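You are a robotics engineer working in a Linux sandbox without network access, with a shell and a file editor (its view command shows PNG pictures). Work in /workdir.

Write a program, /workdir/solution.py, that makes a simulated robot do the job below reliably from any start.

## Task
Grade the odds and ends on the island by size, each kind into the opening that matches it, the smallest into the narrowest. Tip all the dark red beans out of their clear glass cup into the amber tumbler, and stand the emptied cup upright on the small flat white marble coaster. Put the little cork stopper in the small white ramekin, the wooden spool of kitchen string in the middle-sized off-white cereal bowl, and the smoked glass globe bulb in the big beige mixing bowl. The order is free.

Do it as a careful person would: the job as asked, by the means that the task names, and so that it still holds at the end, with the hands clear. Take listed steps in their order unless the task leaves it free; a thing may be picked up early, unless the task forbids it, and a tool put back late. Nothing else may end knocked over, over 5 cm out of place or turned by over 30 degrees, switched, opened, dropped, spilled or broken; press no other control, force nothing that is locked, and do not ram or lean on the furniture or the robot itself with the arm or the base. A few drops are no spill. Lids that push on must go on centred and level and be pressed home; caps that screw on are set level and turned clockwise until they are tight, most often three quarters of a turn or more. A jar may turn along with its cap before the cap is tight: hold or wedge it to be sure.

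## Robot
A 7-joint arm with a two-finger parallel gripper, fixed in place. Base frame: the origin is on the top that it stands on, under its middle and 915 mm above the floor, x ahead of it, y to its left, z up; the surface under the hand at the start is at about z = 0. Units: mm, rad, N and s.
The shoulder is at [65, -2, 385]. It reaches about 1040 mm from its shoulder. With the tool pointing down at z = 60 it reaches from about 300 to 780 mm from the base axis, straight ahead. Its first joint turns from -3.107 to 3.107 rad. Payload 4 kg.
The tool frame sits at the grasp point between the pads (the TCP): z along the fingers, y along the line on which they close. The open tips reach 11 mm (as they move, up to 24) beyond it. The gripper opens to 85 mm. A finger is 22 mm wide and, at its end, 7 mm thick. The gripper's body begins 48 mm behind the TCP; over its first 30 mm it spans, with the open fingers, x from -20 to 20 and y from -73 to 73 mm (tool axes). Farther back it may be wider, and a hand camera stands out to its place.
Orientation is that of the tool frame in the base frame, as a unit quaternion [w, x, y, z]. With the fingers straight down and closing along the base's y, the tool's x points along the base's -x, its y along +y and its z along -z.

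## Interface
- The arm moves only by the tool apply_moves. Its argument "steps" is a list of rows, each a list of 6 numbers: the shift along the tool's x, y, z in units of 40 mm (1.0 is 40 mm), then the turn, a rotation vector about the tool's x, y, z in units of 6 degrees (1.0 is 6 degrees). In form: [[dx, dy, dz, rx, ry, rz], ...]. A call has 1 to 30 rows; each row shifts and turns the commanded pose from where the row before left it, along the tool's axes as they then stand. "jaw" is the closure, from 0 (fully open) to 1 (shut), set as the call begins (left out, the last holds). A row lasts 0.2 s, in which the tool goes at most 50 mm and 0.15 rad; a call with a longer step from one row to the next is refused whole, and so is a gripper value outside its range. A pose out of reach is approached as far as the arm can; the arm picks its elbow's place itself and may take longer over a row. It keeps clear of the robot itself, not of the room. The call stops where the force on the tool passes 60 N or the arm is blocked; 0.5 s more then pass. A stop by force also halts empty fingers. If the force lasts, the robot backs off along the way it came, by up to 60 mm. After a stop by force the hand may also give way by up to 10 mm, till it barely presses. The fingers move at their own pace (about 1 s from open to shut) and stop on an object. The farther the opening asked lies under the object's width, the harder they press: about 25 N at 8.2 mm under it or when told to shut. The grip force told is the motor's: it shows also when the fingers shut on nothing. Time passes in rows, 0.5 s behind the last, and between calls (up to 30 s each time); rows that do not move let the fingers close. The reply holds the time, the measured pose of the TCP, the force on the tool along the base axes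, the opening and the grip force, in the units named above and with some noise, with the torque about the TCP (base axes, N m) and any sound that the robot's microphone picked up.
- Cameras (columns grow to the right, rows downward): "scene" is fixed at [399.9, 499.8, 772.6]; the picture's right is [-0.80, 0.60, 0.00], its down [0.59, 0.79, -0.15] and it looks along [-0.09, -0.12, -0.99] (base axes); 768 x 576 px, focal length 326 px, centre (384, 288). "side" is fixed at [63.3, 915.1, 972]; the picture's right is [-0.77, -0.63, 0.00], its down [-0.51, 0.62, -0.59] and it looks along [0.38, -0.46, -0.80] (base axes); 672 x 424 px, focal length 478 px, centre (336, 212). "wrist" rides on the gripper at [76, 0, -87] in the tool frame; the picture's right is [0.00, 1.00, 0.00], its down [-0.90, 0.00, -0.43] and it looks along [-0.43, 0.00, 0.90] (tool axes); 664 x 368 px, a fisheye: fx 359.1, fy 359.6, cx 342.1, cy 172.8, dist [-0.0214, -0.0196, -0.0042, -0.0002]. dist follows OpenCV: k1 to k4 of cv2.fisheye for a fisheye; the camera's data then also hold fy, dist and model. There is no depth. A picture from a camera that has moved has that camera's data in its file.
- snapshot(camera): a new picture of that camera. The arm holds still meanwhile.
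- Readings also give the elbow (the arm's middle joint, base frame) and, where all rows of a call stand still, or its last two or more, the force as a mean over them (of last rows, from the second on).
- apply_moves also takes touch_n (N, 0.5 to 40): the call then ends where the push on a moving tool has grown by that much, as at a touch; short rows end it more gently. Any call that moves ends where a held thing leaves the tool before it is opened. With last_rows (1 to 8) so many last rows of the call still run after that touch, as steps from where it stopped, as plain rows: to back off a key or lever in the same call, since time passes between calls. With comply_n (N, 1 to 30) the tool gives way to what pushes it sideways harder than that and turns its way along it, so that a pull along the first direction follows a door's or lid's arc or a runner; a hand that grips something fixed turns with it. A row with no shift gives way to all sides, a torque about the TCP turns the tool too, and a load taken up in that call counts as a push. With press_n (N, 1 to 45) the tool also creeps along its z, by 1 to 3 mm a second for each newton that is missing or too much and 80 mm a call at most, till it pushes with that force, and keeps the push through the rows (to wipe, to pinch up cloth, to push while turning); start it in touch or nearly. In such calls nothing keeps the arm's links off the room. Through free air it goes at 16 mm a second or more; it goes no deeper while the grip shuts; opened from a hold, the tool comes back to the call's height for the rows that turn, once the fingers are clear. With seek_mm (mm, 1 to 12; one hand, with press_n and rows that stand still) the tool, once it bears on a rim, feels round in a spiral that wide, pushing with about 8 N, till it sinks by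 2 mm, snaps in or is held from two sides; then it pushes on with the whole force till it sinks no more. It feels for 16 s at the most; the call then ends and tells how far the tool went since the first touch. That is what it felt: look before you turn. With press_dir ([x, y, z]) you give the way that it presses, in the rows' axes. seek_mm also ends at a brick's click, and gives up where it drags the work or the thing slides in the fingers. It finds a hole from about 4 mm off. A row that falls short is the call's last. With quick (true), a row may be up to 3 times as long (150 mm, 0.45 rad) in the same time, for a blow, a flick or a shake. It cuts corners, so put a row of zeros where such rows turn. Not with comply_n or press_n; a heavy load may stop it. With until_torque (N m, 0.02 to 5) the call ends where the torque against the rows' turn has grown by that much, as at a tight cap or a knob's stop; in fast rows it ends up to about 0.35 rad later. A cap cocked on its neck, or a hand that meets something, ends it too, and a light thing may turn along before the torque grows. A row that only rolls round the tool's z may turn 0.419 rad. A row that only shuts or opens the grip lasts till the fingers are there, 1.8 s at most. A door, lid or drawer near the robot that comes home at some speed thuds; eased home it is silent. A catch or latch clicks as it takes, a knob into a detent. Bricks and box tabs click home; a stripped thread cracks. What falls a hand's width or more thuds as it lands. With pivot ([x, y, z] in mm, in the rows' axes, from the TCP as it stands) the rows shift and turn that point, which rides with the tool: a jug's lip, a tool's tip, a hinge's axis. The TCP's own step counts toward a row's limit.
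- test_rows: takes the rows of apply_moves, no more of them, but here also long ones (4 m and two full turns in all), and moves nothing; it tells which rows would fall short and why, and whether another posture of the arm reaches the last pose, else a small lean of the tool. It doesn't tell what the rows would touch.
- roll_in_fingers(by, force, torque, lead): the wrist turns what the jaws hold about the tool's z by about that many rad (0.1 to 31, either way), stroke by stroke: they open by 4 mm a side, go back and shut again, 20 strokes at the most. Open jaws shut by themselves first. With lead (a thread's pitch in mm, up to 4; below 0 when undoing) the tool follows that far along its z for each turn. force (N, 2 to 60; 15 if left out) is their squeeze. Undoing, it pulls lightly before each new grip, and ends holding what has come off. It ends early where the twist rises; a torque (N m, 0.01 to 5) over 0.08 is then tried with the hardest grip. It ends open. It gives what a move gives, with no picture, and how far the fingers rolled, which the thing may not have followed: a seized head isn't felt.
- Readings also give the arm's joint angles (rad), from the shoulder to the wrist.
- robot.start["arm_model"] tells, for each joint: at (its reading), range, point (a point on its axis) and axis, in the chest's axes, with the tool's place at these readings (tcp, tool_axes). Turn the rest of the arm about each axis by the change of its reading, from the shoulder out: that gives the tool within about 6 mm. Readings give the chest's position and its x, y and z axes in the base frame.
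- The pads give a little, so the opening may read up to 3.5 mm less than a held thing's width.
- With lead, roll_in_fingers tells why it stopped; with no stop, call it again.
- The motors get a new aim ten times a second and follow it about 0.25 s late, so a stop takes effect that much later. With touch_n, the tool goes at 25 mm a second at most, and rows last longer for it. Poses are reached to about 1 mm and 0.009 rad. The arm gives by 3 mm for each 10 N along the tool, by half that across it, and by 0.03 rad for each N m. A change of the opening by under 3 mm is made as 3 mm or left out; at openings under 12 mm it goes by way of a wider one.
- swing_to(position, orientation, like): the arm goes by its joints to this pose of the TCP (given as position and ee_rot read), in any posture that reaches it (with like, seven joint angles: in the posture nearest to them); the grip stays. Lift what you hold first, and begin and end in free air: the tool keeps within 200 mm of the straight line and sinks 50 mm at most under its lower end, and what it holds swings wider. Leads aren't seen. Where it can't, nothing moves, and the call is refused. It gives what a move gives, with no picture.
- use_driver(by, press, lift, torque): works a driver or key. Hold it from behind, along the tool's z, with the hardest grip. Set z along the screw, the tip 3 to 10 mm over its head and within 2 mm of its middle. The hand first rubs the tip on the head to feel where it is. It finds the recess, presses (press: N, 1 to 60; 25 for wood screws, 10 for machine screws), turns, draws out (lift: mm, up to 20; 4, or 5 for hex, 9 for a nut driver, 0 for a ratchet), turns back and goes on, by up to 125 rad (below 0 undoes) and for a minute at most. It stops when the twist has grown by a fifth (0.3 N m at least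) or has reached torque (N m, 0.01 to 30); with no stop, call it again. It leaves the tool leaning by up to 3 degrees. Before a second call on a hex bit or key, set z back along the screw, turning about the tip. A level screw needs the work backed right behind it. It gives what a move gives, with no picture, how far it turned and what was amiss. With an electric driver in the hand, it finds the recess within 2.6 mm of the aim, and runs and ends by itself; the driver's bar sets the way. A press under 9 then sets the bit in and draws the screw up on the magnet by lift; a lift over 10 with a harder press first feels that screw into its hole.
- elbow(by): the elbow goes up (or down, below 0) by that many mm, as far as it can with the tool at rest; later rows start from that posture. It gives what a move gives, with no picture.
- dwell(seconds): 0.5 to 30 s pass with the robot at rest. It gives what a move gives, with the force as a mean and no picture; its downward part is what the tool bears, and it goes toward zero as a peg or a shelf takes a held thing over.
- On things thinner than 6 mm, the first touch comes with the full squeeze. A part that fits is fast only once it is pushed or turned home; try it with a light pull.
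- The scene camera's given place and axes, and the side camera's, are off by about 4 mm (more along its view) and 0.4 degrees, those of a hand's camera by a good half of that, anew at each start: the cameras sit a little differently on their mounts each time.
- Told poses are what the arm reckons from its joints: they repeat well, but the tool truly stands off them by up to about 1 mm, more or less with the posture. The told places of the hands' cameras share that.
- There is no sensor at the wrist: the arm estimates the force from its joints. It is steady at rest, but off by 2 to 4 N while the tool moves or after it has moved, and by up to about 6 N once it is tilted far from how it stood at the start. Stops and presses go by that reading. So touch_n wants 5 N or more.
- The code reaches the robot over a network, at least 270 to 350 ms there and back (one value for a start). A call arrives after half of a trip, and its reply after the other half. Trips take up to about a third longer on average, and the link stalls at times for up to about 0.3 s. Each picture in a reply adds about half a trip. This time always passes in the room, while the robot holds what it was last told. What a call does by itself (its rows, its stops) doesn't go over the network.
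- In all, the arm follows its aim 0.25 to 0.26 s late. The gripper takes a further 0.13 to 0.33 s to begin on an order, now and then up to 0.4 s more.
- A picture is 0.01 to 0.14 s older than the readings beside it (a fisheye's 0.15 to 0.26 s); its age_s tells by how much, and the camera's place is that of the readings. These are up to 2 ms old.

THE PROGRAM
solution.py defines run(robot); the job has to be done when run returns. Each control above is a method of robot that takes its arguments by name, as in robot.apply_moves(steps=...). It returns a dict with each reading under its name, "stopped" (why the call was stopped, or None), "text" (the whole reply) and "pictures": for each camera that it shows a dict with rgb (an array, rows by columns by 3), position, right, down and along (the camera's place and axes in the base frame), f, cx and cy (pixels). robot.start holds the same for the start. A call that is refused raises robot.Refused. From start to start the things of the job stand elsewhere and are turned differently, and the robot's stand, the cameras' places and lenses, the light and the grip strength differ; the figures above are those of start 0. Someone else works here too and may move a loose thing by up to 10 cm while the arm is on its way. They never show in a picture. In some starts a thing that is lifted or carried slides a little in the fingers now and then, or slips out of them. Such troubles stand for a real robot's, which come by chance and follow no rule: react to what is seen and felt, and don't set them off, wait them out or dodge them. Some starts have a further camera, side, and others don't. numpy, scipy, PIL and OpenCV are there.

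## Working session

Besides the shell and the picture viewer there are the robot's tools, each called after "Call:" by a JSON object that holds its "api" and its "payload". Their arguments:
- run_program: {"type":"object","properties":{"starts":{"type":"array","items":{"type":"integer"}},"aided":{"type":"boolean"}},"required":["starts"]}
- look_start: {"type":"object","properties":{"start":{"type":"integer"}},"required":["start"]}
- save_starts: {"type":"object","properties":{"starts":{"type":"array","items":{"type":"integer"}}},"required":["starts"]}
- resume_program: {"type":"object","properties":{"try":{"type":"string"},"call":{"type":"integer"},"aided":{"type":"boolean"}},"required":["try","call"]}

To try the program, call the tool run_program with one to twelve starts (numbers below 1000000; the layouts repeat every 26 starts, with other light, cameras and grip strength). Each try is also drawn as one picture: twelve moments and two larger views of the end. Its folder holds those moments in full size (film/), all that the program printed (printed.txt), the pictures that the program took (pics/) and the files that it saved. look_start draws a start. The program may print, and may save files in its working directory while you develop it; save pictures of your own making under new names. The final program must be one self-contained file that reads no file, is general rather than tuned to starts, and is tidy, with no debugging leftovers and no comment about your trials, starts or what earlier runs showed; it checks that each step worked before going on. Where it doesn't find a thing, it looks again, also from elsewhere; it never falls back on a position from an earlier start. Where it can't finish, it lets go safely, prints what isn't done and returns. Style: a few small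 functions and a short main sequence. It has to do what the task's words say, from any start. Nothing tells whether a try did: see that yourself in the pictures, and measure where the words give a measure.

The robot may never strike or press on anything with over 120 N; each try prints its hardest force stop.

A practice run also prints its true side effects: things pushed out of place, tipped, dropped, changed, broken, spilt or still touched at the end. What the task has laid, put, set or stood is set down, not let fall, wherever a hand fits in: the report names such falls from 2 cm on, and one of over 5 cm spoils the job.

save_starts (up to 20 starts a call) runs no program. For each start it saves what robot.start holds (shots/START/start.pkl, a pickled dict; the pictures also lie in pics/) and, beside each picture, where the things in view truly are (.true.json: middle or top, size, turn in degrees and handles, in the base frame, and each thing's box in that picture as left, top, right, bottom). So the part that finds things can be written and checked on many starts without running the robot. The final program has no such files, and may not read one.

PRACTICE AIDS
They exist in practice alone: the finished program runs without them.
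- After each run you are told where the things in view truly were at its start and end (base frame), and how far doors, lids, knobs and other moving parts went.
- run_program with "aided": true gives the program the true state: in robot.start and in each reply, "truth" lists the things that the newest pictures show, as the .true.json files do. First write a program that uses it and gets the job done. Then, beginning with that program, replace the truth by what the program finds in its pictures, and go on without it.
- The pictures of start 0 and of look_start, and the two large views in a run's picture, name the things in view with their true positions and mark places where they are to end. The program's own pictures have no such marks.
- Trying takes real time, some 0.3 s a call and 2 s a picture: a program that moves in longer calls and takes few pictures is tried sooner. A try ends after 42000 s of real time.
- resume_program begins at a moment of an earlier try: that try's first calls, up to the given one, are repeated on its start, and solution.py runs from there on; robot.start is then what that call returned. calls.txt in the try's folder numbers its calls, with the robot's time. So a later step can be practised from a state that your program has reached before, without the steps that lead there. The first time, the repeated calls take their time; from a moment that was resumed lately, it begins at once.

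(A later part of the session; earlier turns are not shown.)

```bash
cd /workdir && ls && wc -l src/*.py && cat build.py && cat solution.py && cat src/a_head.py src/b_geom.py src/c_arm.py
```

```text
__pycache__
aided_full.py
build.py
core.py
data.py
dev.py
dv.py
e1.py
e10.py
e11.py
e12.py
e13.py
e14.py
e15.py
e16.py
e2.py
e3.py
e4.py
e5.py
e6.py
e7.py
e8.py
e9.py
ev1.py
kin.py
lg.py
mont.py
motion.py
mount.pkl
ov.py
pics
plans.py
pourplan.py
runs
sh.py
shots
sight.py
solution.py
src
start0
summ.py
sv.py
t1.py
t2.py
t3.py
t4.py
t5.py
tr.py
v
   57 src/a_head.py
   69 src/b_geom.py
  210 src/c_arm.py
  225 src/d_sight.py
  126 src/e_scene.py
  100 src/f_plans.py
  200 src/g_job.py
  987 total
import glob
open('/workdir/core.py','w').write('\n\n\n'.join(open(f).read().rstrip() for f in sorted(glob.glob('/workdir/src/*.py')))+'\n')
import sys
sys.path.insert(0,'/workdir')
from dev import run
"""Grade the bulb, the spool and the cork into their bowls, and tip the beans into the tumbler.

Things are found by their rims and colours in pictures from several sides, and found once more from
close by before the hand gets to them. Each move is first tried on a model of the arm. A step that
does not work out raises Setback; the hand then draws clear, looks anew and tries again.
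"""

import contextlib
import copy
import itertools
from collections import namedtuple

import cv2
import numpy as np
from scipy.optimize import least_squares
from scipy.spatial.transform import Rotation

deg = np.radians
UP = np.array([0.0, 0.0, 1.0])

CUP, TUMBLER, COASTER = "bean cup", "amber tumbler", "coaster"
CORK, SPOOL, BULB = "cork", "spool", "bulb"
RAMEKIN, CEREAL, MIXING = "ramekin", "cereal bowl", "mixing bowl"
PLACE_FOR = {BULB: MIXING, SPOOL: CEREAL, CORK: RAMEKIN, CUP: COASTER}

# The radius and height (mm) of each thing's top edge, the height at which its colour shows best,
# its lightness, yellowness and redness against the marble, and the least score that counts as seen.
Kind = namedtuple("Kind", "radius height level colour least")
BEANS = ((-9, -0.4), (-0.3, 0.2), (0.06, 9))
KINDS = {
    CUP: Kind(38.5, 100, 40, BEANS, 0.15),
    TUMBLER: Kind(31, 100, 100, ((-0.9, -0.1), (0.14, 0.9), (0.04, 0.5)), 0.26),
    SPOOL: Kind(29.5, 60, 60, ((-0.35, 0.15), (0.14, 0.4), (0.025, 0.11)), 0.38),
    MIXING: Kind(108.5, 90, 60, ((-0.3, 0.25), (-0.03, 0.1), (-0.02, 0.035)), 0.28),
    CEREAL: Kind(71.5, 60, 60, ((-0.2, 0.4), (-0.2, -0.02), (-0.03, 0.03)), 0.35),
    RAMEKIN: Kind(44.5, 40, 40, ((-0.25, 0.4), (-0.2, -0.025), (-0.03, 0.03)), 0.38),
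    COASTER: Kind(48, 8, 8, ((0.02, 0.6), (-0.25, -0.04), (-0.06, 0.04)), 0.38),
    BULB: Kind(44, 42, 42, ((-9, -0.2), (-0.05, 0.3), (-0.15, -0.015)), 0.14),
    CORK: Kind(11.5, 34, 34, ((-0.5, 0.1), (0.08, 0.32), (0.055, 0.18)), 0.3),
}
WOOD = ((-0.5, 0.2), (0.07, 0.4), (0.0, 0.12))
DARK = ((-9, -0.3), (-9, 0.0), (-9, 9))
HOLLOW = {RAMEKIN: 36, CEREAL: 58, MIXING: 92}
FLOOR = {RAMEKIN: 6, CEREAL: 7, MIXING: 8, COASTER: 8}
BULB_TILT = deg(19)
BULB_NECK = ((-96, 12), (-75, 12), (-68, 12.5), (-60, 15), (-52, 20))

# Openings (mm): to come at a thing, the least and the most that mean it is held, and to let go of it.
Jaws = namedtuple("Jaws", "wide least most release")
JAWS = {BULB: Jaws(80, 18, 74, 78), SPOOL: Jaws(85, 48, 66, 74), CORK: Jaws(52, 12, 40, 36), CUP: Jaws(85, 64, 81, 85)}

SHOULDER_LIMIT = 30.0  # N m of the arm's own weight up to which it still lifts the full cup
TRIES = 5


class Setback(Exception):
    """A step did not work out; the text says why."""
# ---------------------------------------------------------------- geometry

def turn(axis, angle):
    """Rotation matrices about one axis, for one angle or an array of them."""
    angle = np.asarray(angle, float)
    vectors = angle.reshape(-1, 1) * np.asarray(axis, float)
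    return Rotation.from_rotvec(vectors).as_matrix().reshape(angle.shape + (3, 3))


def yaw(angle):
    return turn((0, 0, 1), angle)


def nod(angle):
    return turn((0, 1, 0), angle)


def roll(angle):
    return turn((1, 0, 0), angle)


def spin(axes):
    """Rotation vectors of rotation matrices."""
    return Rotation.from_matrix(axes.reshape(-1, 3, 3)).as_rotvec().reshape(axes.shape[:-1])


def heading(angle):
    return np.stack([np.cos(angle), np.sin(angle), 0 * angle], -1)


def azimuth(vector):
    return np.arctan2(vector[1], vector[0])


def aim(bearing, pitch):
    """Tool axes with the fingers along a bearing, dipped by pitch, and the camera on top."""
    return yaw(bearing) @ nod(np.pi / 2 + np.asarray(pitch)) @ yaw(np.pi)


def frame(place=(0, 0, 0), axes=np.eye(3)):
    pose = np.zeros(np.broadcast_shapes(np.shape(place)[:-1], axes.shape[:-2]) + (4, 4))
    pose[..., :3, :3], pose[..., :3, 3], pose[..., 3, 3] = axes, place, 1
    return pose


def raised(pose, by):
    return frame(pose[..., :3, 3] + by * UP, pose[..., :3, :3])


def backed(pose, by):
    return pose @ frame((0, 0, -by))


def carried(pose, points):
    return points @ np.swapaxes(pose[..., :3, :3], -1, -2) + pose[..., None, :3, 3]


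def grid(centre, half, step):
    line = step * np.arange(-np.ceil(half / step), np.ceil(half / step) + 1)
    return np.stack([*np.meshgrid(centre[0] + line, centre[1] + line), np.zeros((len(line),) * 2)], -1)


def apart(a, b):
    """Level distance between places."""
    return np.linalg.norm(a[..., :2] - b[..., :2], axis=-1)


def unit(vectors):
    return vectors / np.linalg.norm(vectors, axis=-1, keepdims=True)
# ---------------------------------------------------------------- the arm

def tip_reach(opening):
    return 24 - 13 * (opening / 85) ** 3


def hand_balls(opening):
    """Balls (x, y, z, radius in the tool frame) that cover the hand and the wrist."""
    half, tip = opening / 2, tip_reach(opening)
    side = [(x, half + 3, z, 5) for x in (-7, 7) for z in (tip - 4, tip - 16, tip - 28)]
    side += [(0, half + 10, tip - 45, 14), (0, 0.45 * half + 42, -55, 14), (0, 55, -80, 16),
             (0, 0.4 * half + 14, -60, 19), (55, 28, -160, 22), (-43, 9, -93, 12), (-43, 9, -114, 12)]
    middle = [(0, 0, -105, 38), (80, 0, -94, 23), (55, 0, -160, 22), (0, 0, -285, 48), (0, 0, -315, 52)]
    middle += [(0, 0, z, 41) for z in range(-135, -260, -30)]
    return np.array(side + [(x, -y, z, r) for x, y, z, r in side] + middle, float)


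def gaps(points, radii, tubes):
    """The least distance from balls to upright tubes (x, y, inner radius, outer radius, top)."""
    least = np.full(points.shape[:-2], 1000.0)
    low, high = points.reshape(-1, 3).min(0) - 150, points.reshape(-1, 3).max(0) + 150
    for x, y, inner, outer, top in tubes:
        if low[0] < x < high[0] and low[1] < y < high[1]:
            out = np.hypot(points[..., 0] - x, points[..., 1] - y)
            across, above = np.maximum(out - outer, inner - out if inner else -outer), points[..., 2] - top
            away = np.hypot(np.maximum(across, 0), np.maximum(above, 0)) + np.minimum(np.maximum(across, above), 0)
            least = np.minimum(least, (away - radii).min(-1))
    return least


class Arm:
    """The robot's moves, with a model of its joints to try a move out before making it."""

    def __init__(self, robot):
        self.robot, self.state = robot, robot.start
        model = robot.start["arm_model"]
        points = np.array(model["point"])
        self.shoulder = np.array([*points[0][:2], points[1][2]]) + robot.start["chest position"]
        self.foot = self.shoulder * (1, 1, 0)
        self.upper = np.linalg.norm(points[3] - points[1])
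        self.fore = np.linalg.norm(points[5] - points[3])
        self.hand = np.linalg.norm(model["tcp"] - points[5])
        self.limits = np.array(model["range"])

    @property
    def pose(self):
        w, x, y, z = self.state["ee_rot"]
        return frame(self.state["position"], Rotation.from_quat([x, y, z, w]).as_matrix())

    @property
    def angles(self):
        return np.array(self.state["joint angles"])

    @property
    def opening(self):
        return self.state["opening"]

    def bearing(self, place):
        return azimuth(place - self.foot)

    def posture(self, pose):
        """Elbow-up joint angles for tool poses."""
        x, y, z = np.moveaxis(pose[..., :3, 3] - self.hand * pose[..., :3, 2] - self.shoulder, -1, 0)
        cosine = (x * x + y * y + z * z - self.upper ** 2 - self.fore ** 2) / (2 * self.upper * self.fore)
        base, bend = np.arctan2(y, x), np.arccos(np.clip(cosine, -1, 0.999))
        lean = np.arctan2(np.hypot(x, y), z) - np.arctan2(np.sin(bend), self.upper / self.fore + np.cos(bend))
        wrist = np.swapaxes(yaw(base) @ nod(lean + bend), -1, -2) @ pose[..., :3, :3] @ yaw(np.pi)
        sign = np.where(wrist[..., 2, 0] > 0, -1, 1)
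        twist = -np.arctan2(sign * wrist[..., 1, 2], sign * wrist[..., 0, 2])
        flex = sign * np.arccos(np.clip(wrist[..., 2, 2], -1, 1))
        last = -np.arctan2(sign * wrist[..., 2, 1], -sign * wrist[..., 2, 0])
        return np.stack([base, lean, 0 * lean, bend, twist, flex, last], -1)

    def chain(self, angles):
        """The tool's pose, and each joint's place and axis."""
        lengths = (0, 0, self.upper, 0, self.fore, 0, self.hand)
        directions = np.array([UP, (0, 1, 0), -UP, (0, 1, 0), -UP, (0, 1, 0), -UP])
        place, axes, places, lines = np.zeros(angles.shape[:-1] + (3,)) + self.shoulder, np.eye(3), [], []
        for k, (length, direction) in enumerate(zip(lengths, directions)):
            axes = axes @ turn(direction, angles[..., k])
            places.append(place)
            lines.append(axes @ direction)
            place = place + length * axes[..., 2]
        return frame(place, axes @ yaw(np.pi)), np.stack(places, -2), np.stack(lines, -2)

    def strain(self, angles):
        """By how many N m the arm's weight passes the shoulder's limit."""
        pose, places, lines = self.chain(angles)
        ends = np.stack([places[..., 3, :], places[..., 5, :], pose[..., :3, 3]], -1) - self.shoulder[:, None]
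        moment = np.cross(ends @ (1.98, 1.98, 1.11), -9.81e-3 * UP)
        return np.maximum((moment * lines[..., 1, :]).sum(-1) - SHOULDER_LIMIT, 0)

    def follow(self, angles, paths):
        """The joint angles along paths (paths x steps x 4 x 4) when the joints move as little as they can."""
        trail, misses = [], []
        for goal in np.swapaxes(paths, 0, 1):
            for _ in range(4):
                pose, places, lines = self.chain(angles)
                miss = np.c_[(goal - pose)[:, :3, 3] / 300, spin(goal[:, :3, :3] @ np.swapaxes(pose[:, :3, :3], 1, 2))]
                rates = np.concatenate([np.cross(lines, pose[:, None, :3, 3] - places) / 300, lines], -1)
                step = rates @ np.linalg.solve(np.swapaxes(rates, 1, 2) @ rates + 1e-3 * np.eye(6), miss[..., None])
                angles = angles + np.clip(step[..., 0], -0.4, 0.4)
            trail.append(angles)
            misses.append(300 * np.linalg.norm(miss, axis=1))
        return np.stack(trail, 1), np.max(misses, 0)

    def merit(self, paths, balls, obstacles, start=None, heavy=False):
        """A score for each path, roughly the room left round the arm in mm; below 0 it cannot be taken."""
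        start = self.posture(paths[:, 0]) if start is None else np.tile(start, (len(paths), 1))
        trail, miss = self.follow(start, paths)
        places = self.chain(trail)[1]
        forearm = [places[..., 5, :] + k * (places[..., 3, :] - places[..., 5, :]) for k in np.linspace(0.2, 1, 5)]
        points = np.concatenate([carried(paths, balls[:, :3]), np.stack(forearm, -2)], -2)
        radii = np.r_[balls[:, 3], [52] * len(forearm)]
        above_top = (points[..., 2] - radii)[..., radii > 10].min(-1)
        room = np.minimum(gaps(points, radii, obstacles), above_top).min(-1)
        slack = np.minimum(trail - self.limits[:, 0], self.limits[:, 1] - trail).min((1, 2))
        slack = np.minimum(slack, trail[..., 3].min(-1) - 0.15)
        off_column = apart(places[..., 5, :], self.foot).min(-1) - 130
        sag = np.maximum(420 - places[..., 3, 2].min(-1), 0)
        score = np.min([room, 10 + 0.25 * room, 150 * slack, 14 + 20 * slack, off_column], 0).clip(max=22)
        return score - 10 * np.maximum(miss - 2, 0) - (sag / 90) ** 2 - heavy * 3 * self.strain(trail).max(-1)

    def arc(self, goal, height, count=12):
        """A way to the goal: up to a height, round the base, and down."""
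        bearings = [self.bearing(pose[:3, 3]) for pose in (self.pose, goal)]
        first, last = np.linalg.inv(frame(self.foot, yaw(bearings))) @ [self.pose, goal]
        share = np.linspace(0, 1, count)
        axes = first[:3, :3] @ turn(spin(first[:3, :3].T @ last[:3, :3]), share)
        way = frame(self.foot, yaw(np.linspace(*bearings, count))) @ frame(np.linspace(first, last, count)[:, :3, 3], axes)
        way[:, 2, 3] = np.maximum(way[:, 2, 3], height)
        return np.concatenate([[(way[0] + self.pose) / 2], way, [(way[-1] + goal) / 2, goal]])

    def best_from_here(self, paths, scores, balls):
        """Which of the well scored paths is best once the way to it from the present posture counts too."""
        short = np.argsort(-scores)[:16]
        whole = np.array([np.concatenate([self.arc(path[0], 0), path]) for path in paths[short]])
        ease = self.merit(whole, balls, [], self.angles)
        return short[np.argmax(scores[short] + np.minimum(ease - 12, 0))]

    def send(self, poses, step, twist=0.12, **options):
        """Take the tool through poses in straight rows; what stopped it, if anything did."""
        rows, here = [], self.pose
        for goal in np.reshape(poses, (-1, 4, 4)):
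            shift, rotation = (goal - here)[:3, 3], spin(here[:3, :3].T @ goal[:3, :3])
            count = int(np.ceil(max(np.linalg.norm(shift) / step, np.linalg.norm(rotation) / twist, 1e-6)))
            for k in range(count):
                axes = here[:3, :3] @ turn(rotation, k / count)
                rows.append(np.r_[shift @ axes / 40, np.degrees(rotation) / 6] / count)
            here = goal
        for first in range(0, len(rows), 30):
            self.state = self.robot.apply_moves(steps=np.array(rows[first:first + 30]).tolist(), **options)
            if self.state["stopped"]:
                return self.state["stopped"]
        return None

    def glide(self, poses, step, twist=0.12, **options):
        """Take the tool through poses, and make sure that it arrives."""
        stopped = self.send(poses, step, twist, **options)
        goal = np.reshape(poses, (-1, 4, 4))[-1]
        if stopped or np.linalg.norm((self.pose - goal)[:3, 3]) > 15:
            raise Setback(f"a move was cut short ({stopped})")

    def travel(self, goal, balls, obstacles, step=45, heavy=False):
        """Go to the goal on the lowest arc that keeps clear."""
        heights = np.arange(100, 460, 40)
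        ways = np.array([self.arc(goal, height) for height in heights])
        scores = self.merit(ways, balls, obstacles, self.angles, heavy)
        if scores.max() < -15:
            raise Setback("there is no clear way")
        way = ways[np.argmax(scores - 0.02 * heights)]
        kept = [self.pose, way[1]] if way[1, 2, 3] > self.pose[2, 3] + 5 else [self.pose]
        for pose in way[2:-3]:
            if apart(pose[:3, 3], kept[-1][:3, 3]) > 60 or np.linalg.norm(spin(kept[-1][:3, :3].T @ pose[:3, :3])) > 0.2:
                kept.append(pose)
        self.glide(kept[1:] + ([way[-3], goal] if way[-3, 2, 3] > goal[2, 3] + 5 else [goal]), step)
        if abs(self.angles[2]) > 0.45:
            self.state = self.robot.elbow(by=300)

    def reach(self, goal, obstacles):
        """Take the empty hand to the goal, untwisting the wrist high up if it would arrive wound up."""
        like = self.posture(goal)
        arrival = self.follow(self.angles[None], self.arc(goal, 0)[None])[0][0, -1]
        if np.abs(arrival[4:]).max() > 2.2 and np.abs(arrival - like).max() > 1.5:
            high = raised(goal, max(300 - goal[2, 3], 0))
            self.rise(300)
            self.swing(high, self.follow(like[None], np.linspace(goal, high, 6)[None])[0][0, -1])
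        self.travel(goal, hand_balls(85), obstacles)

    def swing(self, pose, like):
        x, y, z, w = Rotation.from_matrix(pose[:3, :3]).as_quat().tolist()
        try:
            self.state = self.robot.swing_to(position=pose[:3, 3].tolist(), orientation=[w, x, y, z], like=like.tolist())
        except self.robot.Refused:
            self.state = self.robot.elbow(by=300)

    def rise(self, height, step=40, heavy=False):
        """Go straight up to a height; a heavy load at full stretch is drawn in until the shoulder bears it."""
        inward = 25 * heavy * self.strain(self.angles) * heading(self.bearing(self.pose[:3, 3]))
        if inward.any():
            self.glide([raised(self.pose, 10), frame(10 * UP - inward) @ self.pose], 3)
        if self.pose[2, 3] < height - 2:
            self.glide(raised(self.pose, height - self.pose[2, 3]), step)

    def jaws(self, opening):
        self.state = self.robot.apply_moves(steps=[[0.0] * 6], jaw=closure(opening))


def closure(opening):
    return float(np.clip(1 - opening / 85, 0, 1))
```

```bash
cd /workdir && cat src/d_sight.py
```

```text
# ---------------------------------------------------------------- pictures

class View:
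    """A picture as lightness, yellowness and redness against the marble, less what some balls hide."""

    def __init__(self, picture, hiding=()):
        self.lens, self.on_hand = picture, "dist" in picture
        self.pose = frame(picture["position"], np.array([picture["right"], picture["down"], picture["along"]]).T)
        rgb = cv2.GaussianBlur(picture["rgb"].astype(np.float32), (0, 0), 0.7)
        clear = (cv2.blur(rgb, (9, 9)).max(2) > 6).astype(np.uint8)
        for ball in hiding:
            ray = ball[:3] - self.pose[:3, 3]
            if unit(ray) @ self.pose[:3, 2] > 0.3:
                size = picture["f"] * np.arcsin(min(ball[3] / np.linalg.norm(ray), 1))
                cv2.circle(clear, self.pixels(ball[:3]).astype(int).tolist(), int(size), 0, -1)
        red, green, blue = np.moveaxis(np.log(rgb + 10), -1, 0)
        tones = np.dstack([(red + green + blue) / 3, green - blue, red - 1.3 * green + 0.3 * blue])
        tones -= np.median(tones[clear > 0], 0)
        self.layers = np.dstack([tones, cv2.erode(clear, np.ones((9, 9)))]).astype(np.float32)

    def moved(self, pose):
        view = copy.copy(self)
        view.pose = pose
        return view

    def within(self, pose):
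        """The view with places given in the axes of a pose."""
        return self.moved(np.linalg.inv(pose) @ self.pose)

    def pixels(self, points):
        lens = self.lens
        x, y, z = np.moveaxis(((points - self.pose[:3, 3]) @ self.pose[:3, :3]).astype(np.float32), -1, 0)
        scale = 1 / np.maximum(z, 1)
        if self.on_hand:
            out = np.hypot(x, y) + 1e-6
            angle = np.minimum(np.arctan2(out, z), 1.3)
            scale = angle * np.polyval(np.float32([*lens["dist"][::-1], 1]), angle * angle) / out
        return np.stack([lens["cx"] + lens["f"] * x * scale, lens["cy"] + lens.get("fy", lens["f"]) * y * scale], -1)

    def sample(self, points):
        """The tones at a sheet of points, and which of them are in sight."""
        layers = cv2.remap(self.layers, self.pixels(points).astype(np.float32), None, cv2.INTER_LINEAR)
        return layers[..., :3], layers[..., 3]


def likeness(tones, colour):
    """How well tones lie within a colour's ranges, from 0 to 1."""
    low, high = np.float32(colour).T
    return np.clip(0.5 + np.minimum(tones - low, high - tones) / np.float32([0.12, 0.04, 0.024]), 0, 1).prod(-1)


def spread(layer, kernel):
    return cv2.filter2D(layer, -1, kernel, borderType=cv2.BORDER_CONSTANT)


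def ring_match(view, places, step, radius, height):
    """How much of a level circle round each place shows as an edge, and how much of it is in sight."""
    x, y, _ = np.moveaxis(grid((0, 0), radius + 2.5 * step, step), -1, 0)
    ring, doubled = np.exp(-((np.hypot(x, y) - radius) / step) ** 2), 2 * np.arctan2(y, x)
    ring /= ring.sum()
    tones, seen = view.sample(places + height * UP)
    gx, gy = (cv2.Sobel(tones * np.float32([1, 1.5, 2]), -1, *order, scale=1 / 8) for order in ((1, 0), (0, 1)))
    seen = cv2.erode(seen, np.ones((3, 3)))
    scale = seen / ((gx * gx + gy * gy).sum(-1) + 0.012 ** 2)
    match = spread((gx * gx - gy * gy).sum(-1) * scale, ring * np.cos(doubled))
    match += spread((2 * gx * gy).sum(-1) * scale, ring * np.sin(doubled))
    if not view.on_hand:
        match = cv2.dilate(match, np.ones((5, 5)))
    return match, spread(seen, ring)


def colour_match(view, places, step, radius, height, colour):
    """How much of a level disc round each place has a colour, and how much of it is in sight."""
    disc = np.float32(apart(grid((0, 0), radius, step), 0 * UP) < radius)
    tones, seen = view.sample(places + height * UP)
    return [spread(layer, disc / disc.sum()) for layer in (likeness(tones, colour) * seen, seen)]


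def evidence(views, kind, places, step):
    """For each place, the share of a thing's top edge and of its colour that the views show there."""
    edge, edge_seen, colour, colour_seen = sum(
        (1 if view.on_hand else 0.4) * np.array([
            *ring_match(view, places, step, kind.radius, kind.height),
            *colour_match(view, places, step, 0.8 * kind.radius, kind.level, kind.colour)])
        for view in views)
    doubt = 0.15 * np.sqrt(len(views))
    return np.maximum(edge, 0) / (edge_seen + doubt), colour / (colour_seen + doubt)


def summit(score, places):
    """The highest score, and the middle of the peak that has it."""
    top = np.unravel_index(score.argmax(), score.shape)
    weight = np.maximum(score - 0.85 * score[top], 1e-9) * (apart(places, places[top]) < 5)
    return float(score[top]), np.tensordot(weight, places, 2) / weight.sum()


def search(views, kind, centre, reach, step, taken=()):
    """The likeliest place for a thing within reach of a centre, outside the circles (place, radius) taken."""
    places = grid(centre, reach + kind.radius + 4 * step, step)
    edge, colour = evidence(views, kind, places, step)
    score = edge * (0.15 + colour) * (apart(places, centre) < reach)
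    for place, radius in taken:
        score[apart(places, place) < radius + kind.radius - 8] = 0
    return summit(score, places)


def pinpoint(views, kind, near, reach=12):
    """How well a thing's top edge shows close to a place, and exactly where."""
    step = np.clip(min(np.linalg.norm(view.pose[:3, 3] - near - kind.height * UP) for view in views) / 330, 0.4, 1.3)
    places = grid(near, reach + kind.radius + 4 * step, step)
    edge, seen = sum(np.array(ring_match(view, places, step, kind.radius, kind.height)) for view in views)
    return summit(edge / (seen + 0.15) * (apart(places, near) < reach), places)


def camera_offset(views, places):
    """The error in the hand camera's mounting that makes its views agree on where the rims are."""
    sightings = []
    for view in views:
        for name in places.keys() - {BULB}:
            score, place = pinpoint([view], KINDS[name], places[name], 15)
            if score > 0.4:
                sightings.append((name, view.pose, place + KINDS[name].height * UP))
    if len(sightings) < 10:
        return np.eye(4)
    names, poses, rims = map(np.array, zip(*sightings))
    rays = np.einsum("nij,ni->nj", poses[:, :3, :3], rims - poses[:, :3, 3])
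    same = names[:, None] == names

    def offset(values):
        return frame(values[:3], turn(values[3:], 1 / 500))

    def misses(values):
        cameras = poses @ offset(values)
        lines = np.einsum("nij,nj->ni", cameras[:, :3, :3], rays)
        points = cameras[:, :3, 3] + lines * ((rims - cameras[:, :3, 3]) / lines)[:, 2:]
        return np.r_[(points - same @ points / same.sum(1, keepdims=True)).ravel(), values / 2.5]

    return offset(least_squares(misses, np.zeros(6), loss="soft_l1").x)


def find_things(views, names, centre, reach, taken=()):
    """The places of those of the named things that the views show."""
    found = {}
    for name in names:
        circles = [*taken, *((place, KINDS[other].radius) for other, place in found.items())]
        score, place = search(views, KINDS[name], centre, reach, 3, circles)
        if score > KINDS[name].least:
            found[name] = place
    return found


def bulb_outline(view, poses):
    """For poses of the bulb (origin in the globe, cap along -x): the contrast round its globe and
    along its neck, each with the number of its points that are in sight."""
    centre, axis = poses[:, None, :3, 3], poses[:, None, :3, 0]
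    ray = unit(centre - view.pose[:3, 3])
    across = unit(np.cross(axis, ray))
    angles, lengths = deg(np.linspace(-125, 125, 36))[:, None], np.tile(np.linspace(-92, -54, 11), 2)[:, None]
    outward = np.cos(angles) * np.cross(ray, across) + np.sin(angles) * across
    sides = np.repeat([1, -1], 11)[:, None] * across
    globe = centre + KINDS[BULB].radius * outward
    neck = centre + lengths * axis + np.interp(lengths, *zip(*BULB_NECK)) * sides
    sums = []
    for points, normals, tone in ((globe, 2 * outward, (-7, 7, 0)), (neck, 3 * sides, (-1, 10, 0))):
        (inside, seen), (outside, also_seen) = view.sample(points - normals), view.sample(points + normals)
        contrast = np.tanh((inside - outside) @ np.float32(tone))
        sums.append([(contrast * seen * also_seen).sum(1), (seen * also_seen).sum(1)])
    return np.array(sums)


def bulb_pose(views, near, reach=15):
    """How well the bulb's outline shows close to a place, and the pose that fits it."""
    bearing = 0.0
    for half, step, swing, count in ((reach, 3, np.pi, 90), (4, 1, 0.15, 21)):
        places = grid(near, half, step).reshape(-1, 1, 3) + KINDS[BULB].height * UP
        poses = frame(places, yaw(bearing + np.linspace(-swing, swing, count)) @ nod(-BULB_TILT)).reshape(-1, 4, 4)
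        sums = sum(bulb_outline(view, poses) for view in views)
        scores = sums[:, 0] / (sums[:, 1] + 4)
        best = scores.sum(0).argmax()
        near, bearing = poses[best, :3, 3], azimuth(poses[best, :3, 0])
    return scores[:, best].min(), poses[best]


def rim_shift(view, cup):
    """How far the rim of the held cup is from where its pose has it, in the cup's axes."""
    fits = []
    for slide in range(-24, 7, 2):
        score, place = pinpoint([view.within(cup @ frame(slide * UP))], KINDS[CUP], 0 * UP)
        fits.append((score - 0.002 * abs(slide), place + slide * UP))
    score, shift = max(fits, key=lambda fit: fit[0])
    return shift if score > 0.25 else 0 * UP


def coloured_area(view, pose, radius, colour):
    """The square millimetres of a disc round a pose that show a colour."""
    places = grid((0, 0), radius, 1)
    tones, seen = view.within(pose).sample(places)
    return ((likeness(tones, colour) > 0.5) * seen * (apart(places, 0 * UP) < radius)).sum()


def bare_top(views, places):
    """Which places show the same veins in two views, so that nothing stands on them."""
    veins = []
    for view in views:
        tones, seen = view.sample(places)
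        layer = tones[..., 1] - 0.5 * tones[..., 0]
        layer = cv2.GaussianBlur(layer, (0, 0), 1) - cv2.GaussianBlur(layer, (0, 0), 4)
        veins.append(cv2.erode(seen, np.ones((9, 9))) * layer / np.sqrt(cv2.blur(layer * layer, (9, 9)) + 0.004 ** 2))
    return np.any([cv2.blur(a * b, (15, 15)) > 0.55 for a, b in itertools.combinations(veins, 2)], 0)


def tall_clutter(views, centre, taken):
    """Tubes round what else stands on the top: wooden things are knife-block high, dark ones may be walls."""
    places = grid(centre, 680, 2.5)
    unknown = ~bare_top([view for view in views if view.on_hand], places) & (apart(places, 0 * UP) > 200)
    for place, radius in taken:
        unknown &= apart(places, place) > radius + 10
    samples = [view.sample(places + 110 * UP) for view in views]
    tubes = []
    for colour, top, nearest in ((WOOD, 190, 0), (DARK, 450, 450)):
        share = sum(likeness(tones, colour) * seen for tones, seen in samples) / sum((s for _, s in samples), 0.5)
        solid = np.uint8(unknown & (share > 0.55) & (apart(places, 0 * UP) > nearest))
        solid = cv2.dilate(cv2.erode(solid, np.ones((15, 15))), np.ones((21, 21)))
        tubes += [(x, y, 0, 24, top) for x, y, _ in places[::12, ::12][solid[::12, ::12] > 0]]
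    return tubes
```

```bash
cd /workdir && cat src/e_scene.py src/f_plans.py
```

```text
# ---------------------------------------------------------------- the scene

# From where the island is looked over: bearing from the middle of the things, radius, height, pitch.
OUTLOOKS = [(turn_by, 450, 370, deg(70)) for turn_by in (-0.6, -0.2, 0.2, 0.6)]
OUTLOOKS += [(turn_by, 650, 330, deg(50)) for turn_by in (0.45, 0.15, -0.15, -0.45)]


class Scene:
    """Where the things stand, as they were last seen."""

    def __init__(self, arm):
        self.arm, self.mount = arm, np.eye(4)
        self.poses, self.clutter = {}, []
        self.filled = set()
        self.doubted, self.unmoved = set(), set()

    def place(self, name):
        return self.poses[name][:3, 3] * (1, 1, 0)

    def circles(self, *skip):
        return [(self.place(name), KINDS[name].radius) for name in self.poses if name not in skip]

    def obstacles(self, *skip):
        tubes = list(self.clutter)
        for name in self.poses.keys() - set(skip):
            kind, (x, y, z) = KINDS[name], self.poses[name][:3, 3]
            if name == BULB:
                tubes += [(x, y, 0, 46, 90), (*carried(self.poses[name], np.array([(-72, 0, 0)]))[0, :2], 0, 26, 45)]
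            elif name in self.filled:
                tubes.append((x, y, 0, kind.radius + 1, kind.height + 8))
            else:
                tubes.append((x, y, HOLLOW.get(name, 0), kind.radius + 1, z + kind.height + 1))
        return tubes

    def look(self, load=()):
        """A view from the hand, without the fingers and the balls of a load."""
        fingers = [(x, y, z, 1.35 * radius + 2) for x, y, z, radius in hand_balls(self.arm.opening) if z > -85]
        hiding = np.array([*fingers, *load])
        hiding[:, :3] = carried(self.arm.pose, hiding[:, :3])
        view = View(self.arm.robot.snapshot(camera="wrist")["pictures"]["wrist"], hiding)
        return view.moved(view.pose @ self.mount)

    def fixed_views(self):
        robot = self.arm.robot
        cameras = [camera for camera in robot.start["pictures"] if camera != "wrist"]
        return [View(robot.snapshot(camera=camera)["pictures"][camera]) for camera in cameras]

    def middle_bearing(self, views):
        """The bearing of the middle of the things, from a rough search if they are not known yet."""
        places = [self.place(name) for name in self.poses]
        if len(places) < 5:
            ahead = self.arm.foot + 600 * heading(self.arm.bearing(self.arm.pose[:3, 3]))
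            places = [search(views, kind, ahead, 750, 5)[1] for name, kind in KINDS.items() if name != CORK]
        return np.median([self.arm.bearing(place) for place in places])

    def tour(self, bearing, farther):
        """Views of the island from each outlook that the empty hand gets to."""
        views = []
        for turn_by, radius, height, pitch in OUTLOOKS:
            place = self.arm.foot + (radius + farther) * heading(bearing + turn_by) + height * UP
            pose = frame(place, aim(bearing + turn_by, pitch))
            if not views:
                self.arm.rise(300)
                self.arm.swing(pose, self.arm.posture(pose))
            with contextlib.suppress(Setback):
                self.arm.travel(pose, hand_balls(85), self.obstacles())
                views.append(self.look())
        return views

    def survey(self, names, needed):
        """Look the island over for the named things, and again from elsewhere while a needed one is missing."""
        fixed, moving = self.fixed_views(), []
        bearing = self.middle_bearing(fixed + [self.look()])
        for shift, farther in ((0, 0), (0.35, 40), (-0.35, -60)):
            moving += self.tour(bearing + shift, farther)
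            fixed += self.fixed_views()
            centre = self.arm.foot + 620 * heading(bearing + shift)
            found = find_things(moving + fixed, names, centre, 620 + 400 * abs(shift))
            if found.keys() >= set(needed):
                break
        offset = camera_offset(moving, found)
        self.mount, moving = self.mount @ offset, [view.moved(view.pose @ offset) for view in moving]
        for name, place in found.items():
            self.settle(name, moving, place)
        self.clutter = tall_clutter(moving + fixed, self.arm.foot + 560 * heading(bearing), self.circles())
        for name in set(needed) - found.keys():
            self.poses.pop(name, None)

    def settle(self, name, views, near):
        """Note a thing's exact pose from views that show it near a place."""
        pose = bulb_pose(views, near)[1] if name == BULB else frame(pinpoint(views, KINDS[name], near)[1])
        self.unmoved.discard(name)
        if name in self.doubted and name in self.poses and np.abs(pose - self.poses[name]).max() < 6:
            self.unmoved.add(name)
        self.poses[name] = pose

    def look_round(self, name, balls, load=(), pitch=None):
        """Find one thing again from three sides above its last place."""
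        near, views = self.place(name), []
        pitch = deg(np.interp(apart(near, self.arm.foot), (300, 950), (85, 40))) if pitch is None else pitch
        above = frame(near + 80 * UP, aim(self.arm.bearing(near), pitch))
        for aside in (-150, 0, 150):
            with contextlib.suppress(Setback):
                self.arm.travel(above @ frame((55, aside, -190)), balls, self.obstacles(), 35)
                views.append(self.look(load))
        found = find_things(views + self.fixed_views(), [name], near, 160, self.circles(name))
        if not views or not found:
            raise Setback(f"the {name} is not to be seen")
        self.settle(name, views, found[name])

    def confirm(self, name, view, refine=True):
        """Make sure from a close view that a thing is still in its place, and note that place more exactly."""
        near = self.poses[name]
        if name == BULB:
            score, pose = bulb_pose([view], self.place(name))
            there = score > 0.25 and near[:3, 0] @ pose[:3, 0] > 0.96
        else:
            view = view.within(frame(near[2, 3] * UP))
            score, place = pinpoint([view], KINDS[name], self.place(name), 14)
            _, likeliest = search([view], KINDS[name], place, 115, 2, self.circles(name, CUP, COASTER))
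            pose, there = frame(place + near[2, 3] * UP), score > (0.2 if apart(likeliest, place) < 12 else 0.55)
        if there and apart(pose[:3, 3], near[:3, 3]) < 13:
            self.poses[name] = pose if refine else near
        elif name not in self.unmoved:
            self.doubted.add(name)
            raise Setback(f"the {name} is not where it was")
# ---------------------------------------------------------------- plans

SLANTS = deg(np.arange(-90, 91, 10))
CUP_GRIPS = ((15, 45, 1), (20, 45, 0.5), (25, 48, 0), (30, 48, 0), (35, 55, 1), (40, 60, 2), (45, 65, 3), (55, 75, 5))


def load_balls(name, grip):
    """Balls in the tool frame that cover a held thing."""
    around = heading(np.arange(8) * np.pi / 4)
    if name == BULB:
        points = np.r_[36 * around, [(0, 0, -36), (0, 0, 36), (-60, 0, 0), (-88, 0, 0)]]
    else:
        radius, height = KINDS[name][:2]
        points = np.concatenate([(radius - 8) * around + z * UP for z in (8, height / 2, height - 8)])
    return np.c_[carried(np.linalg.inv(grip), points), np.full(len(points), 9)]


def grips(name):
    """Ways to hold a thing: the tool's pose in the thing's axes, and what that way costs."""
    if name == CUP:
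        return [(frame((-2, 0, height), aim(0, deg(pitch))), cost) for pitch, height, cost in CUP_GRIPS]
    if name != BULB:
        height, back = (23, 11) if name == CORK else (40, 0)
        return [(backed(frame(height * UP, aim(0, deg(pitch))), back), abs(pitch - 75) / 10) for pitch in range(40, 91, 10)]
    ways = []
    for lean, tip in itertools.product((-6, 2, 10, 18), range(-20, 21, 4)):
        grip = frame((-50, 0, 0), roll(deg(tip)) @ aim(0, deg(90 + lean)))
        lying = frame(KINDS[BULB].height * UP, nod(-BULB_TILT)) @ grip
        corners = carried(lying, np.array([(x, y, 0) for x in (-11, 11) for y in (-47, 47)]))
        depth = min((corners[:, 2].min() - 3) / -lying[2, 2], 13)
        if depth > 4:
            ways.append((backed(grip, 18 - depth), (13 - depth) / 2 + abs(lean - 2) / 8))
    return ways


def pick_options(arm, scene, name, grip):
    """The poses in which a thing can be taken with a grip, and their scores."""
    if name == BULB:
        goals, costs = (scene.poses[name] @ grip)[None], 0
    else:
        goals, costs = frame(scene.poses[name][:3, 3], yaw(arm.bearing(scene.place(name)) + SLANTS)) @ grip, 2 * abs(SLANTS)
    paths = np.stack([*(backed(goals, by) for by in (150, 100, 50, 0)), raised(goals, 60), raised(goals, 120)], 1)
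    return goals, arm.merit(paths, hand_balls(JAWS[name].wide), scene.obstacles(name, COASTER), heavy=name == CUP) - costs


def rest_options(arm, scene, name, grip):
    """The paths on which a held thing can be set down in its place, and their scores."""
    target = PLACE_FOR[name]
    floor, bearing = scene.place(target) + FLOOR[target] * UP, arm.bearing(scene.place(target))
    if name == BULB:
        slants, tilts = (values.ravel() for values in np.meshgrid(deg(np.arange(-150, 151, 15)), (18, 12, 6)))
        level = roll(-np.arctan2(grip[1, 2], -grip[2, 2]))
        rests = frame(floor, yaw(bearing + slants)) @ frame((28, 0, KINDS[BULB].height), nod(-deg(tilts)) @ level)
        costs = abs(slants) + (18 - tilts) / 3
    else:
        rests, costs = frame(floor, yaw(bearing + SLANTS)), 2 * abs(SLANTS)
    goals = rests @ grip
    paths = np.stack([raised(goals, 120), raised(goals, 60), goals, backed(goals, 50), backed(goals, 110)], 1)
    return paths, arm.merit(paths, hand_balls(JAWS[name].release), scene.obstacles(name, COASTER), heavy=name == CUP) - costs


def pour_path(tumbler, grip, way, tilts):
    """Tool poses that tilt the cup with its lip just over the tumbler, a little short of its middle.

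    The way is the lip's bearing on the cup, and the bearing in which the beans run out.
    """
    (side, toward), tilts = way, deg(tilts)
    axes = yaw(toward) @ nod(tilts) @ yaw(-side)
    heights = KINDS[TUMBLER].height + 8 + np.maximum(45 / np.tan(tilts), 0)
    lip = tumbler - 10 * heading(toward) + heights[:, None] * UP
    return frame(lip - axes @ (KINDS[CUP].radius * heading(side) + KINDS[CUP].height * UP), axes) @ grip


def pour_options(arm, scene, grip):
    """The ways in which the cup can be tipped over the tumbler, their paths and their scores."""
    tumbler = scene.place(TUMBLER)
    sides, slants = (values.ravel() for values in np.meshgrid(deg([-90, -78, -65, -50, 50, 65, 78, 90]), SLANTS))
    ways = np.c_[sides, arm.bearing(tumbler) + slants + sides]
    paths = np.array([pour_path(tumbler, grip, way, [45, 72, 72, 88, 104, 118, 132]) for way in ways])
    paths[:, :2] = raised(paths[:, :2], 50)
    cup = load_balls(CUP, grip)
    room = gaps(carried(paths, cup[:, :3]), cup[:, 3], scene.obstacles(CUP, TUMBLER)).min(-1)
    scores = np.minimum(arm.merit(paths, hand_balls(75), scene.obstacles(CUP), heavy=True), room)
    return ways, paths, scores - 1.5 * abs(slants) - 2 * abs(abs(sides) - deg(80))


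def plan_pick(arm, scene, name):
    """The grip that suits the whole of a thing's journey best, and the pose in which to take it."""
    plans = []
    for grip, cost in grips(name):
        goals, scores = pick_options(arm, scene, name, grip)
        if scores.max() > -15:
            stages = [scores.max(), rest_options(arm, scene, name, grip)[1].max()]
            if name == CUP:
                stages.append(pour_options(arm, scene, grip)[2].max())
            plans.append((min(stages) + 0.3 * np.mean(stages) - cost, grip, goals[scores.argmax()]))
    score, grip, goal = max(plans, key=lambda plan: plan[0], default=(-np.inf, None, None))
    if score < -20:
        raise Setback(f"there is no room to handle the {name}")
    return grip, goal
```

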